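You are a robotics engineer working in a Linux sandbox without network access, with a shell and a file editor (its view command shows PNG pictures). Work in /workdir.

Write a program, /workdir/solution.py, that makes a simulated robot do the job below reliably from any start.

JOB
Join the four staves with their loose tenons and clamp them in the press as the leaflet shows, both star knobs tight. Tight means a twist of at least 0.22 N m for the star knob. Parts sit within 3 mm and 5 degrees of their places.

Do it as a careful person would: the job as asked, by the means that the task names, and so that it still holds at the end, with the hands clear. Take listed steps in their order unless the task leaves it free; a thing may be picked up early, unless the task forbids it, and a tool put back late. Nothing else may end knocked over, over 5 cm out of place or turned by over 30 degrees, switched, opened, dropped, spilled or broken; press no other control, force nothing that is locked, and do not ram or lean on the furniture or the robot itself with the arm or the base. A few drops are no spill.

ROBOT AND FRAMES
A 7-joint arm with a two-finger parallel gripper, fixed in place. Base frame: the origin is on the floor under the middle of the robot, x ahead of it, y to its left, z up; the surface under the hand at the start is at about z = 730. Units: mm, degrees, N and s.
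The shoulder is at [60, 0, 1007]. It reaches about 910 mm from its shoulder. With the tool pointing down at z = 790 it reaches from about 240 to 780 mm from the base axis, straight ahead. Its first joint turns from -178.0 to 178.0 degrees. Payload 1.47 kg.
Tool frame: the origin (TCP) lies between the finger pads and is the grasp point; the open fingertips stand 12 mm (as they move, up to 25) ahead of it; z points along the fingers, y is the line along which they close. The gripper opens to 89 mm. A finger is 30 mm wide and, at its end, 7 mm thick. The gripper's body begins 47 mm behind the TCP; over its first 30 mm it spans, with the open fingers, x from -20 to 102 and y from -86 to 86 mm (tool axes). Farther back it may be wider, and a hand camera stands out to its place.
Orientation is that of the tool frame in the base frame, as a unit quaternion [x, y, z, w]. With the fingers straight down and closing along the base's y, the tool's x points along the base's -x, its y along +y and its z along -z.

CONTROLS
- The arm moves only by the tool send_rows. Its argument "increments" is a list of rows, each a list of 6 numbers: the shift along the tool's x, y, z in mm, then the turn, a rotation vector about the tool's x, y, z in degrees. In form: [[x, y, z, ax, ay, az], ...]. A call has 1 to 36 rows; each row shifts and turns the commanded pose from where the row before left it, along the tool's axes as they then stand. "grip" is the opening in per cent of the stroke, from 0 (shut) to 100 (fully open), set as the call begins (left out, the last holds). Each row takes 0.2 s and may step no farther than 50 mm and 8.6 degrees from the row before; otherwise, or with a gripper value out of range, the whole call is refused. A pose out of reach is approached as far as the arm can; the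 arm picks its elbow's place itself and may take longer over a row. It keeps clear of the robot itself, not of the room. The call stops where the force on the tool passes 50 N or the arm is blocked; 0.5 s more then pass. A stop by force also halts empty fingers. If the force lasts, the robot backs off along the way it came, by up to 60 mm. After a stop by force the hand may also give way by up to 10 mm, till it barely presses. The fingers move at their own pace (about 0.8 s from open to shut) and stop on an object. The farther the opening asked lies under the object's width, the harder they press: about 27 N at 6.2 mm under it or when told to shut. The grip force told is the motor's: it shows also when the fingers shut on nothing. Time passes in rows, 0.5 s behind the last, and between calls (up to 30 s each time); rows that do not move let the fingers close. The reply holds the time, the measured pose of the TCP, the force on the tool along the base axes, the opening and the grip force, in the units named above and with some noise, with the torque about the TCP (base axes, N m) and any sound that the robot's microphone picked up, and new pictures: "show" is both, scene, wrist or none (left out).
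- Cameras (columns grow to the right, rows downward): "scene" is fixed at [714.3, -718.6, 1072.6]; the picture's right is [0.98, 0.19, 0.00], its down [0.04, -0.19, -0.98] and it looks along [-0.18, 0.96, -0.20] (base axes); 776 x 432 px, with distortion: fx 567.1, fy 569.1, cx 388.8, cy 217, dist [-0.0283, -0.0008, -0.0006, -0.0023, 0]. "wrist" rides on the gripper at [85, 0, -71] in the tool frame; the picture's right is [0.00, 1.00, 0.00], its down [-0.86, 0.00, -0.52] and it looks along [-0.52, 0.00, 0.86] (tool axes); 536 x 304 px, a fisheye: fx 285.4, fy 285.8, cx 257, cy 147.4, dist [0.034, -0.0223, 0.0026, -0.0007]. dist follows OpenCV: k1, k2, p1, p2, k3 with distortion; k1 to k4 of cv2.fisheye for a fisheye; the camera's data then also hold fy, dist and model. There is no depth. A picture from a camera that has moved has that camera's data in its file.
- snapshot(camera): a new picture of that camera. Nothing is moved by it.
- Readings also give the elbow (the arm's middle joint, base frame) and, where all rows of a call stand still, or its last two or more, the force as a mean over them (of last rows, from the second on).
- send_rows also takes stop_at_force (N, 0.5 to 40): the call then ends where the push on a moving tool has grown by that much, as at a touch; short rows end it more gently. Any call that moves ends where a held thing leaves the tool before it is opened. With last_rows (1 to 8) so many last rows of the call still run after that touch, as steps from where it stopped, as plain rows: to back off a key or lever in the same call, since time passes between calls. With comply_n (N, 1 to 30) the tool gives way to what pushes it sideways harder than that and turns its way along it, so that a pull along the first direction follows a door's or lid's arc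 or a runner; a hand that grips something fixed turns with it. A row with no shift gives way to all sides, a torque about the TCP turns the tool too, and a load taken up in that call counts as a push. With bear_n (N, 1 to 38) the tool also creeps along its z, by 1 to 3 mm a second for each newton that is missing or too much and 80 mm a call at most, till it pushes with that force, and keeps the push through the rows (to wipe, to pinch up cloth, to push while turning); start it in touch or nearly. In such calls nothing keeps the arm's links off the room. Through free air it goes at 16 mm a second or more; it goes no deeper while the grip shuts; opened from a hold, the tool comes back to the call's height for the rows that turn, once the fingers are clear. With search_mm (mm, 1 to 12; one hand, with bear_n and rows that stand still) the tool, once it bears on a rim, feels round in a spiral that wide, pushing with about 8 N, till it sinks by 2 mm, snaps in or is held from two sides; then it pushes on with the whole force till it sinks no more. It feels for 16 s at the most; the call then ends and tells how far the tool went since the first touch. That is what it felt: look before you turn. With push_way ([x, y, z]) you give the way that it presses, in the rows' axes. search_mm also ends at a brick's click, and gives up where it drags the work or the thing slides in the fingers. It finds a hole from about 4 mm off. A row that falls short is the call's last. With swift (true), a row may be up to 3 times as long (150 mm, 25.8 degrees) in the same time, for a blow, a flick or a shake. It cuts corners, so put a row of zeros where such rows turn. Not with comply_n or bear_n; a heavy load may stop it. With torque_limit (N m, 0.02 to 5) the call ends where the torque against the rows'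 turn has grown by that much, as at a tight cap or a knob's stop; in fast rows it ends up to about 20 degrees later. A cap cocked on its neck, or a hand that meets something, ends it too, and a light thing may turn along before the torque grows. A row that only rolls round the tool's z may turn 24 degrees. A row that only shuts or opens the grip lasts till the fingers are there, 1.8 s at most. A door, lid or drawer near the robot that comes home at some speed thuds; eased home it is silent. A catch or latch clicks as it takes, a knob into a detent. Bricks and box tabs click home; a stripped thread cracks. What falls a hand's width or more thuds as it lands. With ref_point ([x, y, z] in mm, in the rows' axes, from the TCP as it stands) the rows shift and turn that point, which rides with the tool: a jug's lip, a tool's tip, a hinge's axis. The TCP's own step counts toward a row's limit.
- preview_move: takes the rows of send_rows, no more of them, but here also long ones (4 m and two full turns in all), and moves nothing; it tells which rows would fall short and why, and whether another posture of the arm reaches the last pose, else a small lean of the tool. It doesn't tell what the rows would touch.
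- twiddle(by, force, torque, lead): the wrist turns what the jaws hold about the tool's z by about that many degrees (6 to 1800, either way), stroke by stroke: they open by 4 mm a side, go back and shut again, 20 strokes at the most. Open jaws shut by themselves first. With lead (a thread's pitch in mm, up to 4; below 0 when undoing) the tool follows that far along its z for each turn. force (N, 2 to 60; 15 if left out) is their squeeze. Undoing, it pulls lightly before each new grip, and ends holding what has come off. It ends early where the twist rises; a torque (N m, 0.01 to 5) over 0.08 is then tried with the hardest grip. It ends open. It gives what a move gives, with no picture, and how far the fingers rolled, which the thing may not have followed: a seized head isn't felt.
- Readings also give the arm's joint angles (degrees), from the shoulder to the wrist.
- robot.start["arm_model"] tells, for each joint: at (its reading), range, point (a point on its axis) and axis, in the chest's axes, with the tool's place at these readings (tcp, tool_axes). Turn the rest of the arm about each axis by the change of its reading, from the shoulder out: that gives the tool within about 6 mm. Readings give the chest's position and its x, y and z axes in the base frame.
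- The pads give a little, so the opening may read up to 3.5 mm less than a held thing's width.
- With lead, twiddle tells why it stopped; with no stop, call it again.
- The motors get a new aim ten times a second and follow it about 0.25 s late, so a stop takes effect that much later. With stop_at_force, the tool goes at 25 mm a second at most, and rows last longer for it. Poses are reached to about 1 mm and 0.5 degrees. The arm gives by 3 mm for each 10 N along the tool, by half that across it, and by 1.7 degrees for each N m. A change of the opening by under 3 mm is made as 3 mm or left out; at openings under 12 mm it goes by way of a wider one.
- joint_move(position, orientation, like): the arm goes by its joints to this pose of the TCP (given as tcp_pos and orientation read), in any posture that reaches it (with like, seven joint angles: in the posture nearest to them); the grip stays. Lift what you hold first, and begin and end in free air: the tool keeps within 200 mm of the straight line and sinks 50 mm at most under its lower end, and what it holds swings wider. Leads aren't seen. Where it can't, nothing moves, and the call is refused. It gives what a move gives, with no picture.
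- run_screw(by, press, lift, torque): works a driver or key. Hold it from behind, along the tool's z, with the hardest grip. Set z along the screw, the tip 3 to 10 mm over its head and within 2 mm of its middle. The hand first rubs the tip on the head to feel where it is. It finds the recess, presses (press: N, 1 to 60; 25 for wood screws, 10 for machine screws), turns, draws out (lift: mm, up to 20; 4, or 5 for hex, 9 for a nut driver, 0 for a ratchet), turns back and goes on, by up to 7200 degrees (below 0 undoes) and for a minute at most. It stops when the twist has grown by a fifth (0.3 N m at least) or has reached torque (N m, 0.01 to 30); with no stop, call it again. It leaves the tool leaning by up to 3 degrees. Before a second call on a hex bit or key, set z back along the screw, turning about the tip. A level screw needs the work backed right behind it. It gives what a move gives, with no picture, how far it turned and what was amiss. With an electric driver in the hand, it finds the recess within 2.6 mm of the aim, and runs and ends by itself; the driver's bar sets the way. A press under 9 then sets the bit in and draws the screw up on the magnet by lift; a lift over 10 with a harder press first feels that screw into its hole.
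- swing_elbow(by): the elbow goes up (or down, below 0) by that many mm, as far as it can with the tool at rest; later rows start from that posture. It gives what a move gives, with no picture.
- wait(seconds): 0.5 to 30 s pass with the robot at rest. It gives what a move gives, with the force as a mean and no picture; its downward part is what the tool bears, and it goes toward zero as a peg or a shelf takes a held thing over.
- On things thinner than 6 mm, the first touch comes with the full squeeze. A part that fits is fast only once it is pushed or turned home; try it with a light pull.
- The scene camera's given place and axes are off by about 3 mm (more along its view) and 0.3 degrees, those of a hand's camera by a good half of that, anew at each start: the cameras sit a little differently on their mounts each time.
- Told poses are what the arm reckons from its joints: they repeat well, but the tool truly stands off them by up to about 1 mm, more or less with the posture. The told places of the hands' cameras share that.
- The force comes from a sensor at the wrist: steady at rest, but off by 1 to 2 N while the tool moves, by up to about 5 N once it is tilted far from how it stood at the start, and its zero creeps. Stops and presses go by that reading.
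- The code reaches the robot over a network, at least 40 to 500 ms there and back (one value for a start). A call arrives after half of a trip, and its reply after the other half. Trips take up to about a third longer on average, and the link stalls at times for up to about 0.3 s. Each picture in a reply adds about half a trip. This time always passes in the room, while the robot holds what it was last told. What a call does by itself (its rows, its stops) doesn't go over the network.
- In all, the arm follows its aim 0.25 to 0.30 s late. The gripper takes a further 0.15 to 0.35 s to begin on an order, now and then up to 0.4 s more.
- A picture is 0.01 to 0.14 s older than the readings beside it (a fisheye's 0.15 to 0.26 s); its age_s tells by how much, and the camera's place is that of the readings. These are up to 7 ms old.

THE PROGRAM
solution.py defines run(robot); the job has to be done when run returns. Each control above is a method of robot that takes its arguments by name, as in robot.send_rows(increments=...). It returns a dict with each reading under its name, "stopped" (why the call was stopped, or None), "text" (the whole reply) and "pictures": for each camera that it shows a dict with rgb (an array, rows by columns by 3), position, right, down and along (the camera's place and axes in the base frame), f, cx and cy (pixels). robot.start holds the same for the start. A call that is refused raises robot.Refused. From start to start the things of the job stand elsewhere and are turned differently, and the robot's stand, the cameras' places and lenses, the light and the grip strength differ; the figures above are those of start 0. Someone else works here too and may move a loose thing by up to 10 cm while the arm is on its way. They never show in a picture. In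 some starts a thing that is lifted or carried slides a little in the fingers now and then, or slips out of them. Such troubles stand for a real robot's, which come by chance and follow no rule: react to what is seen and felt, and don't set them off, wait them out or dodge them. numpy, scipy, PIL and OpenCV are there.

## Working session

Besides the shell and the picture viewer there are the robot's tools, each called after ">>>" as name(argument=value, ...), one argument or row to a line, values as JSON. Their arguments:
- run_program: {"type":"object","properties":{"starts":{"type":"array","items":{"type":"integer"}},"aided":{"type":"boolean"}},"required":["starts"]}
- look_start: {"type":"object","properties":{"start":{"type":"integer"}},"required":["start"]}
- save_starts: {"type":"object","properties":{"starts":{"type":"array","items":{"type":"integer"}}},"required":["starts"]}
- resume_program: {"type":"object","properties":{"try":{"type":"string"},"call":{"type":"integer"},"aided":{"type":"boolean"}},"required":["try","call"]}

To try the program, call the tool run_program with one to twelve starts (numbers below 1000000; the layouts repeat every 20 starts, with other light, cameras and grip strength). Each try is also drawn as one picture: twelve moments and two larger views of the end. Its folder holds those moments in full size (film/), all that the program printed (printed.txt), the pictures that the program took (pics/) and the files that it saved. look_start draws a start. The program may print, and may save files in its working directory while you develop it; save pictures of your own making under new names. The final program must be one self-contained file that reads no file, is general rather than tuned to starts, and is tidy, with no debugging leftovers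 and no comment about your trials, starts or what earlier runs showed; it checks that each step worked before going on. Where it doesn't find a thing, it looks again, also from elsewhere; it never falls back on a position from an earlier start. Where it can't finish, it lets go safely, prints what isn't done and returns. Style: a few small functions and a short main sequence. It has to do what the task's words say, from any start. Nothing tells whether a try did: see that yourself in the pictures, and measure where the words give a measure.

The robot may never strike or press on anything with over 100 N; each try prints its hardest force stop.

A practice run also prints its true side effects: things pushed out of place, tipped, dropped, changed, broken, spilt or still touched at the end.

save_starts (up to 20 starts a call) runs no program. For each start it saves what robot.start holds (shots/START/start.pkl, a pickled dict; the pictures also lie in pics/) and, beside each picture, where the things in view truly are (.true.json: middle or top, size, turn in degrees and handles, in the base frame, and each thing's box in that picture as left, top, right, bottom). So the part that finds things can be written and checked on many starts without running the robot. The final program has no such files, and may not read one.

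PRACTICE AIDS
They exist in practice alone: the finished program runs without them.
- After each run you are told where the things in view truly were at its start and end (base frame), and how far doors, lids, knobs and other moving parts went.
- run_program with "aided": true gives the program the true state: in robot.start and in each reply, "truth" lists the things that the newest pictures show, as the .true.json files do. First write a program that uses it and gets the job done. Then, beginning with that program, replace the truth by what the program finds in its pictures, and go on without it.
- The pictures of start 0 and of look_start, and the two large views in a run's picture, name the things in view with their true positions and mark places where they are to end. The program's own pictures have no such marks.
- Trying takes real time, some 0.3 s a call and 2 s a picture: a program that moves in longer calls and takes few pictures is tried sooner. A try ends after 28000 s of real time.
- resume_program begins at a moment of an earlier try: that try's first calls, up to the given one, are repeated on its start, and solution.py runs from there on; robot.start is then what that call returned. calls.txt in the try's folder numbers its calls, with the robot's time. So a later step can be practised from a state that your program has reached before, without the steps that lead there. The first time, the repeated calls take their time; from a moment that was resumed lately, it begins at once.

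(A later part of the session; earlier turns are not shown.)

```bash
cd /workdir; cat src/f_plan.py src/g_look.py
```

```text
# ---------------------------------------------------------------- planning grasps

TRAVEL_HEIGHT = 1025
STRAIGHT_LIFT, HOVER, LOOKOUT = 30, 60, 90
RELEASE = 14
# The ways to put a part down, as (pitch, roll), the handiest first. From a lean it drops flat.
POSTURES = {"spacer": [(0, 0), (35, 0), (90, 0)], "knob": [(0, 0), (10, 0), (48, 0), (90, 0), (180, 0)],
            "bar": [(0, 0), (0, 51), (0, 90)], "tenon": [(0, 0), (0, 90)], "stave": [(0, 0), (90, 0), (0, 90), (0, 180)]}


class Grasp(NamedTuple):
    """hold is the tool's pose in the frame of the face it comes from; the jaws close along that frame's y."""
    cost: float
    face: np.ndarray
    hold: np.ndarray
    width: float
    opening: float
    thin: bool


@cache
def grasps(shape):
    """The ways to take a part between the fingers, the plainest first."""
    if shape.round:
        faces, leans = product((0, 2), range(0, 360, 30)), (0, 10, -10, 20, -20, 30, -30, 45, 55, 65, -65, 80, -80)
        ways = [*product(leans, (0,), (0,), (1, 0.7)), *product(leans[:3], (7, -7), (0,), (1, 0.7)),
                *product(leans[-2:], (0,), (12, -12), (1,))]
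    elif shape.long:
        faces, leans = product(range(4), (0, 180)), (0, 8, -8, 16, -16, 24, 32, 45)
        ways = list(product(leans, (0, 20, 40, 65, 90), (0, 8, -8), (1,)))
    else:
        faces, leans = [*product((0, 2), (0, 180)), *product((1, 3), (0, 90, 180, 270))], (0, 8, -8, 16, -16, 24, 32, 45, 55, 62)
        ways = list(product(leans, (0, 5, 9), (0,), (1,)))
    found = []
    for quarter, twist in faces:
        face = shape.face(quarter) @ frame(yaw=twist)
        length, width, thickness = np.ptp(apply(inv(face), shape.points()), axis=0).round()
        for lean, shift, roll, depth in ways:
            side, beyond = -1 if lean < 0 else 1, max(15 - abs(lean) / 3, 4 - abs(lean) / 9)
            bite = shape.bite * depth + (shape.height - shape.wall) * (quarter == 2)
            corner = frame(side * beyond + shift, 0, -min(bite, thickness - 1), roll=roll)
            hold = corner @ frame(pitch=180 + lean) @ frame(15 * side, 0, -fingertip(width))
            cost = abs(lean) / 4 + 25 * abs(shift) / shape.length + abs(roll) + 20 * (1 - depth)
            cost += 30 * (shape.round and width > shape.width + 2) + 40 * (shift > 50 or thickness < 8 and shift > length / 3)
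            found += [Grasp(cost + tight, face, hold, width, width + play, thickness < 8) for tight, play in ((0, 22), (4, 11))]
    return sorted(found, key=lambda grasp: grasp.cost)


def settled(face, hold):
    """The tool's pose in the part's frame, once the jaws have centred the part and turned its sides flat."""
    return face @ frame(hold[0, 3], 0, hold[2, 3], pitch=np.degrees(np.arctan2(hold[0, 2], hold[2, 2])))


def alike(part, pose):
    """A pose of a part, and the others that will do as well."""
    sides = [pose, pose @ part.shape.face(2)] if part.name in EITHER_WAY_UP else [pose]
    return [side @ frame(yaw=yaw) for side in sides for yaw in range(0, 360, 30 if part.shape.round else 180)]


def resting_poses(part, things):
    """For each posture of a part, its poses on the freest spots of the mat in easy reach.

    Chance has a say in their order, so that a part which still lies awkwardly is turned another way next time.
    """
    mat, shape = things[0], part.shape
    places = apply(mat.pose, lattice((-380, 380), (-110, 110), (0, 0), spacing=20)[::2])
    strain = np.abs(norm((places - SHOULDER)[:, :2], axis=1) - 470) / 8
    for pitch, roll in POSTURES.get(part.name, POSTURES["stave"]):
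        poses = []
        for yaw in range(0, 1 if shape.round and not pitch else 360, 30):
            pose = set_down(shape, frame(yaw=heading(mat.pose[:, 0]) + yaw, pitch=pitch, roll=roll), 0)
            points = places[:, None] + apply(pose, shape.points()[::7])
            free = room(points.reshape(-1, 3), things[1:], 1).reshape(len(places), -1).min(1)
            ease = np.where(free > 12, np.minimum(free, 100) - strain, -np.inf)
            poses.append((ease.max() + np.random.uniform(0, 30), frame(*places[ease.argmax()]) @ pose))
        poses.sort(key=score_of, reverse=True)
        yield [same for ease, pose in poses if ease > -np.inf for same in alike(part, pose)]


def drawn_in(arm, pose):
    """The pose, moved toward the robot as far as it takes to reach it and to keep well off the walls."""
    inward = unit((SHOULDER - pose[:3, 3])[:2])
    poses = (frame(*inward * shift) @ pose for shift in range(0, 300, 20))
    clear = (near for near in poses if room(apply(near, hand_points(STROKE)), arm.walls, 0.4).min() > 30)
    return next((near for near in clear if arm.solve(near) is not None), pose)


def way_up(arm, tool, load):
    """Poses that lead from the tool's up to where hand and load clear everything on the table."""
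    rise = TRAVEL_HEIGHT - apply(tool, np.r_[hand_points(0), load])[:, 2].min()
    heights = [STRAIGHT_LIFT, *np.linspace(HOVER, max(rise, HOVER), 5)]
    return [raised(tool, STRAIGHT_LIFT)] + [drawn_in(arm, raised(tool, height)) for height in heights]


def travel(arm, goal, splits=3):
    """Swing to a pose high over the table; in stages, if the load would swing too wide otherwise."""
    if not arm.swing(goal):
        angles = arm.solve(goal)
        expect(arm.part and splits and angles is not None, "a place is out of reach")
        halfway = arm.chain((arm.angles + angles) / 2)[0]
        for pose in (way_up(arm, halfway, arm.load())[-1], goal):
            travel(arm, pose, splits - 1)


def crowding(arm, tool, points, things):
    """How close things come to the arm and to points that ride on the tool; infinite if there is no room."""
    points = apply(tool, points)
    if points[:, 2].min() < TABLE_HEIGHT - 3 or (angles := arm.solve(tool)) is None:
        return np.inf
    joints = arm.chain(angles)[1]
    limbs = np.r_[np.linspace(joints[3], joints[5], 8), np.linspace(joints[6], apply(tool, np.array([0, 0, -247])), 4)]
    from_robot = norm((points - SHOULDER)[:, :2], axis=1).min() - 80
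    from_walls = room(points, arm.walls, 1).min() - 8
    gap = min(room(points, things).min(), room(limbs, things + arm.walls, 1).min() - 58, from_robot, from_walls)
    return np.inf if gap < 2 else max(0, 30 / gap - 3) + max(0, 52 - angles[3]) / 4


def awkwardness(arm, tool, opening, part, hold, things):
    """The cost of taking or leaving a part with the tool at a pose, the way up from there included."""
    hand = hand_points(opening)
    cost = crowding(arm, tool, hand, things)
    if cost < np.inf:
        load = apply(inv(hold), part.shape.points())
        loaded = hand if part.shape.round or part.name == "bar" else np.r_[hand, load]
        cost += max(crowding(arm, pose, loaded if index > 2 else hand, things) for index, pose in enumerate(way_up(arm, tool, load)))
    return cost


def slants(poses, hold):
    """For each pose of a part, the cost of the tool's slant: it should point down, with its jaws closing level."""
    _, across, down, _ = (np.reshape(poses, (-1, 4, 4))[:, 2] @ hold).T
    lean = np.degrees(np.arccos(np.clip(-down, -1, 1)))
    return np.where((lean < 72) & (np.abs(across) < 0.7), 40 * np.abs(across) + np.maximum(lean - 45, 0), np.inf).round()


def easiest_goal(arm, part, hold, width, goals, things):
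    """(cost, pose) of the goal at which a held part is left most easily."""
    best = np.inf, None
    for slant, goal in sorted(zip(slants(goals, hold), goals), key=score_of)[:30]:
        if slant + 0.5 < score_of(best):
            best = min(best, (slant + awkwardness(arm, goal @ hold, width + RELEASE, part, hold, things), goal), key=score_of)
    return best


def easiest_grasp(arm, part, goals, things, limit=120):
    """The grasp with which a part is best taken and brought to one of the goals; None if none costs less than the limit."""
    best = None
    for grasp in takewhile(lambda grasp: grasp.cost < limit, grasps(part.shape)):
        hold, held = grasp.face @ grasp.hold, settled(grasp.face, grasp.hold)
        cost, least_more = grasp.cost + slants(part.pose, hold)[0], slants(goals, held).min(initial=np.inf)
        if cost + least_more < limit:
            cost += awkwardness(arm, part.pose @ hold, grasp.opening, part, hold, things)
        if cost + least_more < limit:
            cost += score_of(easiest_goal(arm, part, held, grasp.width, goals, things))
            if cost < limit:
                limit, best = cost, grasp
    return best


# ---------------------------------------------------------------- looking around

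LOOSE = ["block", "walnut", "maple", "cherry", "bar", "beech", "spacer", "spacer", "knob", "knob"]
SEEN, SURE = 0.33, 0.55
LIFTS = (0, 22, 44)


def named(things, name):
    return next(thing for thing in things if thing.name == name)


def besides(things, thing):
    return [other for other in things if other is not thing and other.base is not thing]


def place_at(things, thing, pose):
    """Note where a thing is now; what sits in or on it has gone along."""
    riders = [rider for rider in things if rider.base is thing]
    if riders and pose[:3, 0] @ thing.pose[:3, 0] < 0:
        pose = pose @ frame(yaw=180)
    for rider in riders:
        rider.pose = pose @ inv(thing.pose) @ rider.pose
    thing.pose = pose


def with_riders(things, thing):
    """A thing's shape, partly hidden by whatever sits in or on it."""
    shape = thing.shape.joined(*((rider.shape, inv(thing.pose) @ rider.pose) for rider in things if rider.base is thing))
    shape.edges = thing.shape.edges
    return shape


def recognise(views, shape, pose):
    """(share of edges met, pose) of a thing that should be at a pose. A knob may have turned."""
    return max((refit(views, shape, pose @ frame(yaw=yaw)) for yaw in ((0, 20, -20) if shape.lobed else (0,))), key=score_of)


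def correct(views, things, thing):
    """Take a thing's exact pose from a close look. Returns whether it was seen where expected."""
    met, pose = recognise(views, with_riders(things, thing), thing.pose)
    if there := met > SEEN and apart(pose, thing.pose) < 8:
        place_at(things, thing, pose)
    return there


def look_down(arm, azimuth, radius):
    low = frame(*SHOULDER[:2], 900, azimuth) @ frame(np.clip(radius, 330, 610), yaw=-90, pitch=210)
    travel(arm, way_up(arm, low, arm.load())[-1])
    return arm.look()


def sweep(arm, radius):
    """Views along an arc over the table, to both sides as far as the mat and the arm go."""
    views, start = [], heading(arm.pose[:3, 3] - SHOULDER)
    step = -20 if start > 0 else 20
    for azimuths in (np.arange(start, 6 * step, step), np.arange(start - step, -6 * step, -step)):
        with suppress(Trouble):
            for azimuth in azimuths:
                views.append(look_down(arm, azimuth, radius))
                if not views[-1].shows_mat and any(view.shows_mat for view in views):
                    break
    return views


def look_at(arm, pose, sides=(40, -100)):
    """Views of a place from above, taken so far to its sides."""
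    offset = pose[:2, 3] - SHOULDER[:2]
    return [look_down(arm, heading(offset) + np.degrees(side / max(330, norm(offset))), norm(offset)) for side in sides]


def seek(arm, name, others, views, met, pose):
    """The pose of a thing, given the best match so far. While in doubt, look closer, then over the whole table."""
    for radius in (560, 400, None):
        if met < SURE and pose is not None:
            views += look_at(arm, pose)
            met, pose = find(views[-2:], name, others, pose, LIFTS)
        if met < SURE and radius:
            views += sweep(arm, radius)
            met, pose = find(views, name, others, None, LIFTS)
    expect(met > SEEN, f"the {name} is nowhere to be seen")
    return pose


def locate(arm, things, thing):
    """Look at a thing where it was, and for it if it has gone. Of a stave, also see which way up it is."""
    others, shape, views = besides(things, thing), thing.shape, look_at(arm, thing.pose)
    match = (0, None) if shape.round or thing.missed else refit(views, with_riders(things, thing), thing.pose)
    thing.missed = False
    if SEEN < score_of(match) < SURE and thing.name in STAVES:
        match = max(match, refit(views, shape, match[1] @ shape.face(2)), key=score_of)
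    if score_of(match) < SURE:
        match = max(match, find(views, thing.name, others, thing.pose), key=score_of)
    pose = seek(arm, thing.name, others, views, *match)
    if thing.name in STAVES:
        if abs(pose[2, 2]) < 0.5:
            views += [view for side in (170, -170) for view in look_at(arm, pose @ frame(z=side), (-30,))]
        if darkness_of_holes(views, shape, pose @ shape.face(2)) > darkness_of_holes(views, shape, pose) + 0.05:
            pose = pose @ shape.face(2)
    place_at(things, thing, pose)
    return views


def calibrate(arm, press):
    """Find how the camera sits on its mount from views of the press from both ends, far and near."""
    views, spread = [], [5, 5, 2, 0.01, 0.01, 2, 3, 3, 3, 0.3, 0.3, 0.3]

    def adjust():
        met, pose, correction = fit(views, press.shape, press.pose, spread, (20, 16, 12, 8, 6, 4, 3, 2, 2, 2))
        expect(met > SURE, "the views of the press do not agree")
        return pose, correction

    for end in (press.pose, press.pose @ frame(yaw=180)):
        high, level, low = end @ frame(30, 0, 268, pitch=210), end @ frame(0, 0, 268, pitch=180), end @ frame(0, 0, 100, pitch=180)
        if arm.solve(low) is not None:
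            for pose in (high, level):
                travel(arm, drawn_in(arm, pose))
                views.append(arm.look())
            adjust()
            arm.go(low)
            views.append(arm.look())
            arm.go(drawn_in(arm, level))
    expect(views, "the press is out of reach")
    press.pose, correction = adjust()
    arm.mount = arm.mount @ correction
    return correction


def survey(arm, things):
    """Find everything on the table."""
    views = sweep(arm, 500)
    mat = find_mat(views)
    things[:], arm.walls = [mat, *find_leaflet(views, mat)], [Thing("sill", mat.pose @ SILL_FROM_MAT)]
    for name in ["press"] + LOOSE:
        things.append(Thing(name, seek(arm, name, things, views, *find(views, name, things))))
        if name == "press":
            correction = calibrate(arm, things[-1])
            for view in views:
                view.camera = view.camera @ correction
            mat.pose[2, 3] = things[-1].pose[2, 3] - things[-1].shape.height
            mat.pose = refit(views, mat.shape, mat.pose)[1]
    block = named(things, "block")
    things += [Thing("tenon", block.pose @ socket, block) for socket in SOCKETS]


def locate_press(arm, things):
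    """Look for the press around where it was. Returns the views."""
    press = named(things, "press")
    views, shape = look_at(arm, press.pose, (130, -170)), with_riders(things, press)
    match = refit(views, shape, press.pose)
    if score_of(match) < SURE:
        guesses = (press.pose @ frame(x, y, yaw=yaw) for x, y, yaw in product(range(-100, 101, 25), range(-110, 111, 11), (-4, 4)))
        rough = best_of(fit(views, shape, guess, [15, 8, 0.1, 0.001, 0.001, 4], (12, 8, 5, 3)) for guess in guesses)
        match = refit(views, shape, rough)
    expect(score_of(match) > SEEN, "the press is nowhere to be seen")
    place_at(things, press, match[1])
    return views


def watch_press(arm, things):
    """See from beside the press, past whatever is in the hand, where exactly it stands. Returns the views."""
    press, poses = named(things, "press"), []
    for end in (press.pose, press.pose @ frame(yaw=180)):
        aside = -130 * np.sign(end[:2, 1] @ end[:2, 3])
        poses.append(way_up(arm, end @ frame(-70, aside, pitch=180), arm.load())[-1])
    travel(arm, min(poses, key=lambda pose: (arm.solve(pose) is None, -pose[:3, 0] @ arm.pose[:3, 0])))
    views = [arm.look()]
    return views if correct(views, things, press) else locate_press(arm, things)
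```

```bash
cd /workdir; cat src/h_work.py
```

```text
# ---------------------------------------------------------------- handling the parts

NUDGES = np.array(sorted(product(range(-2, 3), range(-2, 3), (0, 1, -1)), key=norm)[:31]) * [1.2, 0.9, 0.4]
THREAD_PITCH, THREAD_TRAVEL = 1.25, 7.5
SEATING_TWIST, TIGHT_TWIST = 0.35, 0.45
SHORT, NEAR, FAR_OUT = 1.5, 45, 770


def descend(arm, tool, **options):
    """Come down from the travelling height to hover over a pose of the tool."""
    way, hover = way_up(arm, tool, arm.load()), drawn_in(arm, raised(tool, HOVER if arm.part else LOOKOUT))
    if arm.part and arm.part.shape.long and arm.pose[:3, 2] @ tool[:3, 2] < 0.8:
        arm.go(drawn_in(arm, raised(arm.pose, HOVER)))
    travel(arm, way[-1])
    arm.go(*(pose for pose in way[-2::-1] if pose[2, 3] > hover[2, 3]), hover, **options)


def ascend(arm):
    if apply(arm.pose, np.r_[hand_points(0), arm.load()])[:, 2].min() < TRAVEL_HEIGHT - 20:
        arm.go(*way_up(arm, arm.pose, arm.load()))


def lower(arm, tool):
    """Come down until the fingers or their load touch, which they should with the tool at about this pose."""
    arm.glide(raised(tool, 6), step=max(4, apart(arm.aim, tool) / 30), stop_at_force=5)
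    if not arm.stopped:
        arm.glide(raised(tool, -6), step=1.5, stop_at_force=2.5)


def close_on(arm, things, part, grasp):
    """Check the part's place from close by, and shut the fingers on it. Returns the tool's pose in its frame."""
    descend(arm, part.pose @ grasp.face @ grasp.hold, grip=100 * grasp.opening / STROKE)
    landmark = part.base if part.name == "tenon" and part.base else part
    expect(correct([arm.look()], things, landmark) or grasp.thin, f"the {landmark.name} is not where it was seen")
    tool = part.pose @ grasp.face @ grasp.hold
    arm.go(*way_up(arm, tool, arm.load())[2::-1])
    if grasp.thin:
        lower(arm, tool)
        part.pose = raised(part.pose, (arm.pose - tool)[2, 3] + 1)
    else:
        arm.glide(tool, step=5, stop_at_force=8)
        expect(apart(arm.pose, tool) < 3, f"the fingers were held up over the {part.name}")
    arm.grip(0)
    part.missed = not 0.8 * grasp.width - 1 < arm.opening < grasp.width + 3
    expect(not part.missed, f"the fingers did not close on the {part.name} properly")
    return settled(grasp.face, inv(part.pose @ grasp.face) @ arm.pose)


def take(arm, things, part, grasp):
    arm.hold, arm.part = close_on(arm, things, part, grasp), part
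    arm.glide(raised(arm.pose, 20), step=7)
    ascend(arm)
    part.base = None


def carry(arm, things, goals):
    """Bring the held part over the handiest of some goals. Returns whether the hand fits at any.

    The part is never held quite as planned, so the hand may stop a little short of the goal.
    """
    part, goals = arm.part, [raised(goal, SHORT) for goal in goals]
    goal = easiest_goal(arm, part, arm.hold, round(arm.opening), goals, besides(things, part))[1]
    if goal is not None:
        part.pose = raised(goal, -SHORT)
        descend(arm, part.pose @ arm.hold)
    return goal is not None


def let_go(arm):
    """Open the fingers, draw them back and rise until the part shows below them."""
    arm.part = None
    arm.grip(arm.opening + RELEASE)
    back = arm.pose @ frame(z=-25)
    arm.go(back, *way_up(arm, back, arm.load())[:3])


def set_aside(arm, things):
    """Put the held part down on the mat, in the handiest posture that the hold allows."""
    part = arm.part
    expect(any(carry(arm, things, goals) for goals in resting_poses(part, besides(things, part))),
           f"there is no place to put the {part.name} down")
    lower(arm, part.pose @ arm.hold)
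    let_go(arm)
    ascend(arm)


def touch(arm, tool, start, end, force):
    """Lower the held part gently, between two heights of the tool over a pose. Returns the height at which it rests."""
    above = raised(tool, start)
    arm.glide(raised(arm.pose, max(0, (above - arm.pose)[2, 3])), above, step=2.5)
    arm.glide(raised(tool, end), step=1.5, stop_at_force=force)
    return (arm.pose - tool)[2, 3]


def feel_round(arm):
    """Bear down on the held part and move it round until it sinks."""
    arm.send([STILL] * 3, bear_n=10, search_mm=4, push_way=(-arm.pose[2, :3]).tolist())
    arm.aim = arm.pose


def find_way_in(arm, goal, rim):
    """Try at and around a goal until the held part sinks past the rim. Returns whether it did.

    The bar is touched more lightly than it takes to tip it in the fingers: tipped, it would lock on a rod.
    """
    tips = arm.part.name == "bar"
    for count, (x, y, yaw) in enumerate(NUDGES):
        height = touch(arm, goal @ frame(x, y, yaw=yaw) @ arm.hold, rim + 5, rim - 7, 1.5 if tips else 2.5)
        if height < rim - 5.5 and not (tips and arm.stopped):
            return True
        if count % 7 == 6 and len(arm.part.shape.holes_below) < 2:
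            feel_round(arm)
            if (arm.pose - goal @ arm.hold)[2, 3] < rim - 5:
                return True
    return False


def push_home(arm, level):
    """Push the held part on until the tool is down to a level, working it loose where it sticks."""
    for attempt in range(7):
        gap = arm.pose[2, 3] - level
        if gap > 2 and attempt in (2, 4, 5):
            feel_round(arm)
        elif gap > 1.5:
            arm.glide(raised(arm.pose, -gap - 1), step=2, stop_at_force=5)
    expect(arm.pose[2, 3] - level < 2, f"the {arm.part.name} did not go all the way in")


def seat(arm, goal, depth):
    """Feel how high the rim of the held part's place is, find the way in and push the part home."""
    tool = goal @ arm.hold
    rim = touch(arm, tool @ frame(y=6), depth + 12, depth - 10, 2.5)
    if abs(rim - depth) > 2.5:
        rim = touch(arm, tool @ frame(y=6), rim + 5, depth - 10, 7)
    expect(rim > depth - 9 and find_way_in(arm, goal, rim), f"the {arm.part.name} found no way in")
    push_home(arm, tool[2, 3] + rim - depth)


def goal_of(things, step):
    return named(things, step.landmark).pose @ frame(step.x, 0, step.z)


def confirm(views, things, part, step):
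    """Whether a part is seen in its place in the press; if so, it belongs to the press from now on."""
    press, goal = named(things, "press"), goal_of(things, step)
    if part.name == "knob":
        goal = frame(*goal[:3, 3], heading(part.pose[:, 0]))
    met, pose = recognise(views, part.shape, goal)
    tipped_met, tipped, _ = fit(views, part.shape, goal, [4, 4, 4, 0.01, 4, 4], (10, 8, 6, 4, 3, 2, 2))
    if part.shape.long and tipped_met > met + 0.05 and not lies_flat(tipped):
        part.pose = tipped
    elif fills_hole(views, goal) if part.name == "tenon" else met > SEEN and apart(pose, goal) < 3.5:
        part.pose, part.base = goal, press
    return part.base is press


def install(arm, things, part, step):
    """Fit the held part, let go of it and see that it sits in its place."""
    views = watch_press(arm, things)
    expect(carry(arm, things, alike(part, goal_of(things, step))), f"the hand cannot bring the {part.name} to its place")
    turn = inv(goal_of(things, step)) @ part.pose
    correct(views + [arm.look()], things, named(things, step.landmark))
    seat(arm, goal_of(things, step) @ turn, step.depth)
    let_go(arm)
    views = [arm.look()]
    ascend(arm)
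    expect(confirm(views, things, part, step), f"the {part.name} does not sit in its place")


def rearrange(arm, things, part):
    """Move a part that lies awkwardly, so that it lies handier. If it is hemmed in, move a neighbour instead."""
    points = apply(part.pose, part.shape.points())
    loose = [(room(points, [thing], 1).min(), thing) for thing in things if thing.shape.bite and not thing.base and thing is not part]
    for thing in [part] + [thing for gap, thing in sorted(loose, key=score_of) if gap < 70]:
        if thing is not part:
            locate(arm, things, thing)
        others = besides(things, thing)
        for goals in resting_poses(thing, others):
            if grasp := easiest_grasp(arm, thing, goals, others):
                take(arm, things, thing, grasp)
                return set_aside(arm, things)
    raise Trouble(f"the hand cannot get at the {part.name}")


def draw_near(arm, things):
    """Fetch the parts that lie far out, while the arm still gets past the press to them."""
    for part in things:
        if part.shape.bite and not part.base and norm((part.pose[:3, 3] - SHOULDER)[:2]) > FAR_OUT:
            locate(arm, things, part)
            rearrange(arm, things, part)


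def choose(things, step):
    """The part for a step: one about in its place, else a lost one, else the nearest; a stubborn one has to wait."""
    press, goal = named(things, "press"), goal_of(things, step)
    loose = [thing for thing in things if thing.name == step.part and thing.base is not press]
    return min(loose, key=lambda thing: (apart(thing.pose, goal) > NEAR, thing.tries // 3, not thing.missed, apart(thing.pose, goal)))


def assemble(arm, things, step):
    """Fetch the part of a step and fit it."""
    part = choose(things, step)
    part.tries += 1
    if apart(part.pose, goal_of(things, step)) < NEAR:
        locate_press(arm, things)
        if confirm(look_at(arm, part.pose), things, part, step):
            return
    for _ in range(5):
        if part.base and (part.missed or not fills_hole(locate(arm, things, part.base), part.pose)):
            part.base, part.missed = None, True
        if not part.base:
            locate(arm, things, part)
        goals = alike(part, goal_of(things, step)) if abs(part.pose[2, 2]) > 0.96 or not part.shape.round else []
        if grasp := easiest_grasp(arm, part, goals, besides(things, part), 40):
            take(arm, things, part, grasp)
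            return install(arm, things, part, step)
        rearrange(arm, things, part)
    raise Trouble(f"the {part.name} does not come to lie handily")


def stroke(arm, travel, idle):
    """Turn the gripped knob as far as the wrist goes, or down by so much. Returns whether it came tight.

    A stop springs back enough to ease the knob again, so the last degrees go in steps, with the twist read at rest.
    """
    count = 6 * min(int((150 - arm.angles[6]) / 60), 1 + int(6 * travel / THREAD_PITCH))
    rows = [[0, 0, 1, 0, 0, 0]] + [[0, 0, THREAD_PITCH / 36, 0, 0, 10]] * count + [[0, 0, -1, 0, 0, 0], STILL]
    arm.send(rows, torque_limit=SEATING_TWIST)
    for _ in range(12 if "torque" in arm.stopped else 0):
        arm.send([[0, 0, 0, 0, 0, 2], STILL])
        if arm.twist - idle > TIGHT_TWIST:
            return True
    return False


def screw_down(arm, things, step, travel):
    """Turn a knob until it is so far down its rod, or tight. Returns whether it is tight, and how far down it is."""
    watch_press(arm, things)
    goal, idle = goal_of(things, step), arm.twist
    knob = min((thing for thing in things if thing.name == "knob"), key=lambda thing: apart(thing.pose, goal))
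    plain = [(arm.solve(knob.pose @ grasp.face @ grasp.hold), grasp) for grasp in grasps(knob.shape) if grasp.cost == 0]
    hold = close_on(arm, things, knob, min(plain, key=lambda pair: np.inf if pair[0] is None else pair[0][6])[1])
    first, wrist, level = arm.pose, arm.angles[6], knob.pose[2, 3]
    while True:
        tight = stroke(arm, travel - (goal - knob.pose)[2, 3], idle)
        arm.aim, turned = arm.pose, arm.angles[6] - wrist
        knob.pose = frame(*knob.pose[:3, 3] - [0, 0, THREAD_PITCH * turned / 360], heading((arm.pose @ inv(hold))[:, 0]))
        if tight or (goal - knob.pose)[2, 3] > travel:
            break
        arm.grip(knob.shape.length + RELEASE)
        arm.send([[0, 0, 0, 0, 0, -20]] * round(turned / 20) + [STILL])
        arm.aim = arm.pose
        arm.go(raised(first, knob.pose[2, 3] - level))
        arm.grip(0)
    if not tight:
        arm.glide(raised(arm.pose, 4), step=1, stop_at_force=3)
    on_thread, down = tight or arm.stopped, (goal - knob.pose)[2, 3]
    arm.grip(knob.shape.length + RELEASE)
    ascend(arm)
    if not on_thread:
        knob.pose = raised(knob.pose, down)
        raise Trouble("a knob has not taken its thread")
    return tight, down


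def run_down(arm, things, step):
    """Bring a knob nearly onto its spacer, so that tightening the other one cannot lever the bar up."""
    screw_down(arm, things, step, THREAD_TRAVEL - 1)


def tighten(arm, things, step):
    tight, down = screw_down(arm, things, step, THREAD_TRAVEL + 3)
    expect(tight and down > THREAD_TRAVEL - 3, "a knob is not down and tight")


def free_hand(arm, things):
    """Bring the hand up, empty; a part that it holds is put down on the mat."""
    if arm.squeezing and not arm.part:
        arm.grip(arm.opening + RELEASE)
    ascend(arm)
    if arm.part:
        set_aside(arm, things)


def persevere(arm, things, task, *details):
    """Carry out a task, taking it up again after trouble. Returns whether it is done."""
    for _ in range(8):
        try:
            free_hand(arm, things)
            task(arm, things, *details)
            return True
        except Exception as trouble:
            print(trouble)
            arm.aim = arm.pose
    return False


def give_up(arm, things, tasks):
    """Leave the hand empty, if need be by setting its load down where it is, and tell what is left undone."""
    with suppress(Exception):
        free_hand(arm, things)
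    with suppress(Exception):
        if arm.part:
            lower(arm, raised(arm.pose, TABLE_HEIGHT - apply(arm.pose, arm.load())[:, 2].min()))
            let_go(arm)
    for task, *steps in tasks:
        print("not done:", task.__name__, *(step.part for step in steps))


def run(robot):
    arm, things = Arm(robot), []
    left, right = CLAMP[-2:]
    tasks = [(survey,), *((assemble, step) for step in BOARD), (draw_near,), *((assemble, step) for step in CLAMP),
             (run_down, right), *((tighten, step) for step in (left, right) * 2)]
    while tasks and persevere(arm, things, *tasks[0]):
        tasks.pop(0)
    if tasks:
        give_up(arm, things, tasks)
```

```bash
cd /workdir; cat tmp/f.sh; cat tmp/dev.py; ls runs | tail -30; grep -n "beech" runs/027_start465/log.txt | head -20
```

```text
#!/bin/bash
sed -n $2,$3p /workdir/runs/$1/log.txt | grep -v "wait\|snap$" | sed -e 's/ e\[[^]]*\]//' -e 's/ M\[[^]]*\]//' -e 's/mean force.*//' -e 's/np.float64//' -e 's/ J3 [-0-9.]*//' -e "s/{'grip': (*\([0-9]*\)[.0-9]*)*}/g\1/" -e "s/{'stop_at_force': \([0-9.]*\)}/f\1/" -e 's/stopped in row \([0-9]*\): the force on the tool changed.*/STOP\1/' -e 's/ t[0-9]* \[/ [/' -e 's/ ([0-9.]*s)//' -e 's/\.0\([], ]\)/\1/g' -e 's/, / /g' -e 's/  */ /g' -e 's/\[ /[/g' | cut -c1-${4:-140}


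# ================================================================ DEV ONLY
import pickle, time, traceback, builtins
np.set_printoptions(precision=1, suppress=True, linewidth=200)
_LOG = open("log.txt", "w")
_NAME = {'walnut stave':'walnut','maple stave':'maple','cherry stave':'cherry','beech stave':'beech','clamp bar':'bar','nylon spacer':'spacer','star knob':'knob','panel press':'press','tenon block':'block','loose tenon':'tenon'}
class _S: arm = None; things = None; n = 0; truth = None; call = 0; t = 0; depth = 0
def log(*a): builtins.print(*a, file=_LOG, flush=True)
def print(*a): log("PRINT", *a)
def _p(pose): return f"{pose[:3,3]} y{heading(pose[:,0]):.1f} t{tilt(pose):.1f}"
def _true(name, pose):
    c = apply(pose, np.array([0, 0, -SHAPES[name].height / 2]))
    ts = [t for t in _S.truth or [] if _NAME.get(t['name']) == name]
    if not ts: return "T-"
    t = min(ts, key=lambda t: norm(c - t['centre']))
    return f"T{t['centre']} y{t['yaw']} t{t['tilt']} d(local){pose[:3,:3].T @ (t['centre'] - c)}"
class _Proxy:
    def __init__(s, robot): s._r = robot; s.start = robot.start; s.Refused = robot.Refused; pickle.dump(robot.start, open("start.pkl", "wb"))
    def __getattr__(s, name):
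        def call(**k):
            _S.call += 1
            try: o = getattr(s._r, name)(**k)
            except Exception as e: log(_S.call, name, "EXC", e); raise
            if o.get("truth") is not None: _S.truth = o["truth"]
            if name == "snapshot":
                a = _S.arm; pic = dict(o["pictures"][k["camera"]]); pic.update(tool=a.pose, opening=a.opening, truth=o.get("truth"), mount=a.mount, hold=a.hold if a.part else None, held=a.part and a.part.name, tcp=a.pose[:3,3], R=a.pose[:3,:3])
                pickle.dump(pic, open(f"s{_S.call:04d}.pkl", "wb")); log(f"  {_S.call} snap", *([a.part.name, _true(a.part.name, a.pose @ inv(a.hold))] if a.part else []))
            else:
                ex = [l for l in o['text'].split('\n') if l and l.split(':')[0] not in ('time','tcp_pos','orientation','ft_force','moment','opening','finger_force','joint angles','elbow','chest position','chest axes',"joints allow a turn about the tool's z of", "stopped")]
                opts = {x: y for x, y in k.items() if x not in ('increments', 'position', 'orientation', 'like', 'seconds', 'push_way')}
                err = np.array(o['tcp_pos']) - _S.arm.aim[:3, 3] if _S.arm else ''
                if name != "wait" or ex: log(f"  {_S.call} {name[:4]}{len(k.get('increments', '')) or ''} {opts or ''} t{o['time']:.0f} {o['tcp_pos']} e{err} F{o['ft_force']} M{o['moment']} op{o['opening']}{'/%.0f' % o['finger_force'] if k.get('grip') == 0 else ''} J3 {o['joint angles'][2]} J7 {o['joint angles'][6]}", o['stopped'] or '', *ex)
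            return o
        return call
def _wrap(name, say):
    f = globals()[name]
    def g(*a, **k):
        t0 = time.process_time()
        r = f(*a, **k); s = say(r, *a, **k)
        if s: log(f"{name}: {s} ({time.process_time()-t0:.1f}s)")
        return r
    globals()[name] = g
def _enter(name, say):
    f = globals()[name]
    def g(*a, **k):
        log(f"> {name} {say(*a, **k)} @call {_S.call}"); return f(*a, **k)
    globals()[name] = g
_shape_name = lambda shape: next(n for n, s in SHAPES.items() if s.colour is shape.colour)
_find0 = find
def find(*a, **k):
    _S.depth += 1
    try: return _find0(*a, **k)
    finally: _S.depth -= 1
_wrap("find", lambda r, views, name, *a: f"{name} " + ("None" if r[1] is None else f"met {r[0]:.2f} " + _p(r[1]) + " " + _true(name, r[1])))
_wrap("refit", lambda r, views, shape, guess: not _S.depth and f"{_shape_name(shape)} met {r[0]:.2f} {_p(r[1])} moved {to_row(inv(guess) @ r[1])[[0,1,2,5]]} {_true(_shape_name(shape), r[1])}")
_wrap("easiest_grasp", lambda r, arm, part, *a: "None" if r is None else f"cost {r.cost:.1f} face {r.face[:3,2].round()} lean {180-tilt(r.hold):.0f} at {r.hold[:3,3]} open {r.opening:.0f}")
_wrap("calibrate", lambda r, arm, press: f"{to_row(r).round(2).tolist()} {_p(press.pose)} {_true('press', press.pose)}")
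_wrap("darkness_of_holes", lambda r, *a: abs(r) < 0.1 and f"{r:.2f}")
_enter("locate", lambda arm, things, thing: thing.name)
_enter("seat", lambda arm, goal, depth: f"{arm.part.name} tool goal {(goal @ arm.hold)[:3,3]}")
_wrap("touch", lambda r, arm, tool, *a, **k: f"{r:.1f} off {to_row(inv(tool) @ arm.pose)[[0,1,5]]}")
_enter("set_aside", lambda *a: "")
_persevere0 = persevere
def persevere(arm, things, task, *a):
    log(f"==== {task.__name__} {a} @call {_S.call}")
    pickle.dump((arm.mount, [(t.name, t.pose, things.index(t.base) if t.base else None) for t in things]), open(f"state{_S.call:04d}.pkl", "wb"))
    return _persevere0(arm, things, task, *a)
_init0 = Arm.__init__
def _init(s, robot): _init0(s, robot); _S.arm = s
Arm.__init__ = _init
_run0 = run
def run(robot):
    try: _run0(_Proxy(robot)); log("END")
    except Exception as e: log(traceback.format_exc()); builtins.print("CRASH", _S.call, repr(e))
025_start428
025_start431
025_start436
025_start439
026_start440
026_start442
026_start443
026_start445
026_start447
026_start450
026_start451
026_start452
026_start453
026_start455
026_start457
026_start458
027_start460
027_start461
027_start462
027_start463
027_start464
027_start465
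027_start466
027_start467
027_start468
027_start469
027_start470
027_start471
028_start460
029_start460
63:find: beech met 0.82 [365.  345.7 779.1] y-90.0 t0.0 T[365.0, 345.0, 759.0] y-90.0 t0 d(local)[ 0.7 -0.  -1.1] (9.8s)
498:==== assemble (Step(part='beech', landmark='press', x=0, z=138, depth=15),) @call 372
499:> locate beech @call 372
506:refit: beech met 0.80 [365.  345.9 779.1] y-90.0 t0.0 moved [-0.2 -0.1  0.  -0. ] T[365.0, 345.0, 759.0] y-90.0 t0 d(local)[ 0.9  0.  -1.1] (0.0s)
513:refit: beech met 0.86 [364.9 345.3 779.1] y-90.0 t0.0 moved [ 0.6 -0.1  0.   0. ] T[365.0, 345.0, 759.0] y-90.0 t0 d(local)[ 0.3  0.1 -1.1] (0.0s)
521:  390 snap beech T[326.0, 112.0, 1044.0] y-90.0 t0 d(local)[-0.1  0.2 -0.1]
526:  394 snap beech T[456.0, 41.0, 962.0] y-90.0 t0 d(local)[ 0.2 -0.1 -0.3]
528:> seat beech tool goal [455.3  40.5 924.1] @call 394
542:PRINT the beech did not go all the way in
546:PRINT the beech slipped out of the fingers
548:> locate beech @call 408
555:refit: beech met 0.28 [330.5 379.3 779.1] y-119.2 t0.0 moved [ 2.2  0.5 -0.   0.7] T[307.0, 401.0, 749.0] y-119.0 t90 d(local)[ -7.5 -31.1 -11.1] (0.0s)
556:find: beech met 0.67 [323.2 392.  750.1] y60.8 t90.0 T[307.0, 401.0, 749.0] y-119.0 t90 d(local)[-0.1 -1.1  0.5] (4.6s)
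572:refit: beech met 0.81 [322.7 391.5 750.1] y60.7 t90.0 moved [-0.7  0.  -0.1  0. ] T[307.0, 401.0, 749.0] y-119.0 t90 d(local)[ 0.6 -1.1  0.6] (0.0s)
586:> locate beech @call 436
593:refit: beech met 0.72 [312.4 382.6 855.1] y61.6 t90.0 moved [-0.  -1.2 -0.1 -0. ] T[331.0, 382.0, 854.0] y90.0 t90 d(local)[1.1 0.7 0.4] (0.0s)
605:refit: beech met 0.69 [350.7 382.7 855.1] y67.1 t90.0 moved [-0.   0.   0.4  0. ] T[331.0, 382.0, 854.0] y90.0 t90 d(local)[ 1.1 -0.7 -0.7] (0.0s)
613:  460 snap beech T[325.0, -17.0, 1116.0] y90.0 t44 d(local)[ 2.8 -0.5 -1.7]
619:  465 snap beech T[455.0, 37.0, 960.0] y90.0 t1 d(local)[ 3.5 -0.5 -1.9]
621:> seat beech tool goal [455.   47.  927.5] @call 465
```

```bash
cd /workdir/tmp; cat lib.py; cat g7.py; cat g5.py | head -40; cat p6.py; cat mock.py
```

```text
import sys,glob; sys.path.insert(0,'/workdir/tmp')
from data import *
exec(''.join(open(f).read() for f in sorted(glob.glob('/workdir/src/[a-z]_*.py'))))
np.set_printoptions(precision=2,suppress=True,linewidth=200)
JOB=BOARD+CLAMP
NAME={'walnut stave':'walnut','maple stave':'maple','cherry stave':'cherry','beech stave':'beech','clamp bar':'bar','nylon spacer':'spacer','star knob':'knob','panel press':'press','tenon block':'block','loose tenon':'tenon','striped board parts board':'mat','striped board leaflet':'leaflet'}
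def tpose(t):
    z=782 if t['name']=='panel press' else t['foot_top_z'][1]
    if t['tilt']>10: z=t['centre'][2]
    return frame(*t['centre'][:2],z,t['yaw'])
def toolof(c): return rigid(c['R'],c['tcp'])
def fingers(c):
    w=c['opening']/2; g=np.array(list(product(np.linspace(-17,17,3),(-1,22),np.linspace(-45,15+max(0,(89-2*w)/4),5))))
    return [apply(toolof(c),(g+[0,w,0])*[1,s,1]) for s in(1,-1)]
def camof(c): return rigid(np.transpose([c[k] for k in('right','down','along')]),c['position'])
def OV(c,hid,mount):
    v=View(c,camof(c)@mount)
    for h in hid: v.hide(h)
    return v
def V(c): return OV(c,fingers(c),np.eye(4))
def draw(c,items,mount=np.eye(4),k=3,crop=None):
    v=OV(c,[],np.eye(4)); im=cv2.resize(c['rgb'],None,fx=k,fy=k,interpolation=cv2.INTER_CUBIC); im=(255*(im/255)**.7).astype(np.uint8)
    for shape,pose in items:
        M=inv(v.camera@mount if norm(mount[:3,3])<20 else c['tool']@mount)@pose; P,T,A,B=shape.edges.transpose(1,0,2); r=P-inv(M)[:3,3]; seen=np.minimum((r*A).sum(1),(r*B).sum(1))<0
        q=(v.pixels(apply(M,P[seen]))+.5)*k-.5
        for x,y in q: cv2.circle(im,(int(x*16),int(y*16)),16,(255,0,0),-1,cv2.LINE_AA,4)
    if crop:
        x,y=q.mean(0).astype(int); im=cv2.getRectSubPix(im,(crop,crop),(float(x),float(y)))
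    return im
def save(ims,n=3,f='a'):
    ims=list(ims)
    while len(ims)%n: ims.append(ims[0]*0)
    cv2.imwrite(f'/workdir/tmp/{f}.png',np.vstack([np.hstack(ims[i:i+n]) for i in range(0,len(ims),n)])[:,:,::-1])
_M={}
def mountof(s):
    if s not in _M:
        P0=tpose([t for t in truth(s) if t['name']=='panel press'][0])
        vs=[V(pic(s,n)) for n in('c00','c01','c02','c10','c11','c12')] if s in NEW else [V(c) for c in views(s)]
        _M[s]=fit(vs,SHAPES['press'],P0,[5,5,2,.01,.01,2,2,2,2,.2,.2,.2] if s in NEW else [.7,.7,.5,.01,.01,.1,2,2,2,.2,.2,.2],(8,6,4,3,2,2,2))[2]
    return _M[s]
def VM(s,c):
    v=V(c); v.camera=v.camera@mountof(s); return v
def snap(run,n): return pickle.load(open(f'/workdir/runs/{run}/s{n:04d}.pkl','rb'))
def snaps(run): return sorted(int(f[-8:-4]) for f in glob.glob(f'/workdir/runs/{run}/s[0-9]*.pkl'))
def state(run,n):
    k=max(int(f[-8:-4]) for f in glob.glob(f'/workdir/runs/{run}/state*.pkl') if int(f[-8:-4])<n)
    mount,L=pickle.load(open(f'/workdir/runs/{run}/state{k:04d}.pkl','rb')); th=[Thing(l[0],l[1]) for l in L]
    for t,l in zip(th,L): t.base=th[l[2]] if l[2] is not None else None
    return th
_RM={}
def runmount(run):
    if run not in _RM:
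        ns=snaps(run); m=snap(run,ns[-1])['mount']
        if norm(m[:3,3])<20:
            P=named(state(run,130),'press').pose
            cs=[c for c in(snap(run,n) for n in ns if n<60) if norm(apply(inv(P),c['tool'][:3,3])[:2]*[1,6])<40]
            m0=inv(cs[0]['tool'])@camof(cs[0])
            m=m0@fit([VS(c,m0) for c in cs],SHAPES['press'],P,[5,5,2,.01,.01,2,3,3,3,.3,.3,.3],(8,6,4,3,2,2,2))[2]
        _RM[run]=m
    return _RM[run]
def VS(c,mount=None,load=True):
    w=c['opening']; finger=lattice((-17,17),(w/2-1,w/2+22),(-45,fingertip(w)+2)); hid=[apply(c['tool'],finger*[1,s,1]) for s in(1,-1)]
    if c['held'] and load: hid.append(apply(c['tool'],apply(inv(c['hold']),SHAPES[c['held']].points())*[1,1.2,1]))
    v=View(c,c['tool']@(c['mount'] if mount is None else mount))
    for h in hid: v.hide(h)
    return v
def tr(c,name,pose):
    ts=[t for t in c['truth'] if NAME.get(t['name'])==name]
    if not ts: return None
    m=apply(pose,np.array([0,0,-SHAPES[name].height/2])); t=min(ts,key=lambda t:norm(m-t['centre']))
    d=pose[:3,:3].T@(t['centre']-m)
    if name=='press': d[2]-=93
    return np.r_[d,(t['yaw']-heading(pose[:,0])+90)%180-90]
from g5 import scene,CASES
from lib import *
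import time
for run,t,ns in CASES:
    line=''
    for k,wide in((2,0),(14,1)):
        things,vs,P=scene(run,t,ns,k)
        if not vs: continue
        if wide: vs=[VS(c) for c in (snap(run,n) for n in ns[:40]) if c['tool'][2,3]>1000 and not c['held']][:20]
        others=[x for x in things if x.name!='tenon' or x.base]
        t0=time.time(); s,p=find(vs,'tenon',others,None if wide else frame(*P+[20,-30,0]))
        d=apply(p,np.array([0,0,-15]))-P
        line+=f' | {s:.2f} '+('ok' if norm(d)<8 else 'other' if any(r==run and norm(d+P-u['centre'])<8 for r,u,_ in CASES) else f'WRONG {(d+P).round()}')
    print(run[-3:],P[2],line)
from g4 import *
def blend(views, points, measure):
    total, weights = 0, 1e-3
    for view in views:
        seen = np.float32(apply(inv(view.camera), points))
        value = measure(np.log(view.sample(seen)) @ COLOUR_AXES.T)
        weight = np.isfinite(value) * (400 / norm(seen, axis=2)) ** 4
        total, weights = total + np.nan_to_num(value) * weight, weights + weight
    return np.float32(total / weights)
def patch(outline, half=20):
    k=np.zeros((2*half+1,)*2,np.float32); big=np.zeros((8*half+4,)*2,np.uint8)
    cv2.fillPoly(big,[np.int32(16*(4*(outline+half+.5)-.5))],255,shift=4); k=cv2.resize(np.float32(big),k.shape,interpolation=cv2.INTER_AREA)
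    return k/k.sum()
def detect(views, others, plane, span, W=(1,0,2), cell=1.5):
    points = apply(plane, np.dstack(np.meshgrid(*(np.arange(-side / 2, side / 2, cell) for side in span), [0])))
    points[...,2]=ground(points.reshape(-1,3),others).reshape(points.shape[:2])+6
    glow=blend(views,points,lambda c:c@np.float32(W))
    like=blend(views,points,lambda c:-0.5*(((c-(.42,.62,.36))/(.4,.07,.07))**2).sum(2).clip(0,8))
    best=[];yaws=np.arange(0,180,10)
    for yaw in yaws:
        R=frame(yaw=-yaw)[:2,:2]/cell
        f=lambda pic,size,at:cv2.filter2D(pic,-1,patch((rectangle(*size)+at)@R))
        sides=[f(glow,(3,15),(s*11.5,0))-f(glow,(3,15),(s*17.5,0)) for s in(1,-1)]+[f(glow,(24,3),(0,s*6.5))-f(glow,(24,3),(0,s*12.5)) for s in(1,-1)]
        sides=np.clip(sides,0,None); sides=sides/(sides+.1)
        sd=np.sqrt(np.maximum(f(glow**2,(23,13),(0,0))-f(glow,(23,13),(0,0))**2,0))
        best.append((sides+.05).prod(0)**.25*np.exp(f(like,(23,13),(0,0))/2)*np.exp(-(sd/.15)**2))
    best=np.array(best); b=best.max(0); out=[]
    for _ in range(5):
        s,(c,r)=cv2.minMaxLoc(b)[1::2]; out.append((s,points[r,c],heading(plane[:,0])+yaws[best[:,r,c].argmax()])); cv2.circle(b,(c,r),14,0,-1)
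    return out,glow,best.max(0)
def scene(run,t,ns,k=2):
    things=state(run,ns[0]); P=np.array(t['centre'],float); vs=[]
    for n in ns[:70]:
        c=snap(run,n)
        if c['tool'][2,3]<1000 or c['held']: continue
        v=VS(c); p=apply(inv(v.camera),P); q=v.pixels(p)
        if 10<q[0]<526 and 10<q[1]<294 and norm(p)<560 and all(apart(v.camera,w.camera)>30 for w in vs): vs.append(v)
        if len(vs)==k: break
    return things,vs,P
if __name__=='__main__':
from p1 import *
def setup(run,n):
    r=R(); r.start=pickle.load(open(f'/workdir/runs/{run}/start.pkl','rb')); arm=Arm(r)
    things=state(run,n); arm.walls=[Thing('sill',things[0].pose@SILL_FROM_MAT)]
    return arm,things
def why(arm,things,part,lim=60):
    others=besides(things,part); out=[]
    for g in grasps(part.shape):
        hold=g.face@g.hold; tool=part.pose@hold
        if slants(part.pose,hold)[0]==np.inf: continue
        a=arm.solve(tool); P=apply(tool,hand_points(g.opening))
        if a is None: continue
        line=f'lean {180-tilt(g.hold):.0f} dir {heading(tool[:,2]):.0f} c{g.cost:.0f} s{slants(part.pose,hold)[0]} z{P[:,2].min():.0f} J4 {round(a[3])} J7 {round(a[6])} wall {room(P,arm.walls,1).min():.0f} things {room(P,others).min():.0f} c{crowding(arm,tool,hand_points(g.opening),others):.0f}'
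        for w in way_up(arm,tool,np.zeros((0,3))): line+=f' | {apart(w,raised(tool,(w-tool)[2,3])):.0f} {crowding(arm,w,hand_points(g.opening),others):.0f}'
        out.append(line)
    print('\n'.join(out[:lim]))
if __name__=='__main__':
    arm,things=setup('019_start319',410); part=[t for t in things if t.name=='spacer']; part=max(part,key=lambda t:t.pose[0,3]); print(part.pose[:3,3],[(t.name,t.pose[:3,3]) for t in things if t.name in('block','knob','leaflet')])
    why(arm,things,part,30)
import lib,p1
from p1 import *
import random
class Mock:
    class Refused(Exception): pass
    def __init__(s,n): s.start=pickle.load(open(f'/workdir/shots/{n%20}/start.pkl','rb')); s.pose=rigid(Rotation.from_quat(s.start['orientation']).as_matrix(),s.start['tcp_pos']); s.op=89; s.n=0; s.w=0; s.turn=0
    def reply(s,stop=None):
        s.n+=1; a=s.arm.solve(s.pose)
        if a is None: print('unreachable',s.pose[:3,3]); a=s.arm.angles
        return dict(orientation=Rotation.from_matrix(s.pose[:3,:3]).as_quat(),tcp_pos=s.pose[:3,3],opening=s.op,finger_force=27*(s.g==0),stopped=stop,**{'joint angles':a})
    g=100; seat=None; lim=[4100,200,0,0,0,0]
    def wait(s,seconds): return s.reply()
    def joint_move(s,position,orientation,like): s.pose=rigid(Rotation.from_quat(orientation).as_matrix(),position); return s.reply()
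    def send_rows(s,increments,grip=None,**k):
        assert len(increments)<=36,len(increments)
        if grip is not None: s.g=grip; s.op=max(grip*.89,s.w if grip==0 else 0)
        for r in increments:
            assert norm(r[:3])<=50 and (norm(r[3:])<=8.6 or r[3:5]==[0,0]),r
            s.pose=s.pose@from_row(np.array(r,float))
            if 'torque_limit' in k:
                s.turn+=r[5]
                if s.turn>s.lim[0]: s.turn=0; s.lim.pop(0); return s.reply('torque grew')
        if k.get('stop_at_force')==3: s.pose=raised(s.pose,-4); return s.reply('force')
        if k.get('stop_at_force') and s.arm.part and s.seat:
            tool,depth=s.seat; d=to_row(inv(tool)@s.pose); h=(s.pose-tool)[2,3]
            floor=depth if k['stop_at_force']!=5 and (abs(d[1])>4 or random.random()<.6) else 0
            if h<floor: s.pose=raised(s.pose,floor-h); return s.reply('force')
        if 'bear_n' in k and random.random()<.5: s.pose=raised(s.pose,-7); return s.reply('sank')
        return s.reply()
n=int(sys.argv[1]); things=world(n); r=Mock(n); arm=r.arm=Arm(r)
arm.walls=[Thing('sill',things[0].pose@SILL_FROM_MAT)]
s0=lib.seat
def st(arm,goal,depth):
    r.seat=goal@arm.hold,depth
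    try: s0(arm,goal,depth)
    finally: r.seat=None
lib.seat=st
class VV: camera=np.eye(4); shows_mat=True
Arm.look=lambda s:VV
lib.fit=lambda v,s,g,*a:(.8,g,0); lib.refit=lambda v,s,g:(.8,g); lib.find=lambda v,n,o,a=None,l=0:(.8,a); lib.fills_hole=lambda v,p:True; lib.darkness_of_holes=lambda *a:0
c0=lib.close_on
def c(arm,things,part,grasp): r.w=grasp.width; return c0(arm,things,part,grasp)
lib.close_on=c
if len(sys.argv)>2:
    m=named(things,'maple'); m.pose=set_down(m.shape,m.pose@frame(roll=float(sys.argv[2])),740)
    t=things[-1]; t.base=None; t.pose=set_down(t.shape,things[0].pose@frame(150,-60,yaw=40,roll=90),740)
    b=named(things,'bar'); b.pose=set_down(b.shape,b.pose@frame(roll=90),740)
e0=lib.easiest_grasp
def e(arm,part,*a):
    t0=time.time(); g=e0(arm,part,*a)
    if not g or g.cost>3: print('  ',part.name,f't{tilt(part.pose):.0f}',g and f'lean {180-tilt(g.hold):.0f} cost {g.cost:.0f} w{g.width}',f'{time.time()-t0:.1f}s')
    return g
lib.easiest_grasp=e
for task in [*((assemble,s) for s in BOARD),(draw_near,),*((assemble,s) for s in CLAMP),(run_down,JOB[-1]),*((tighten,s) for s in JOB[-2:]*2)]:
    if not persevere(arm,things,*task): print('FAILED',task)
print(r.n,'calls',[round(t.pose[2,3],1) for t in things if t.name=='knob'])
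```

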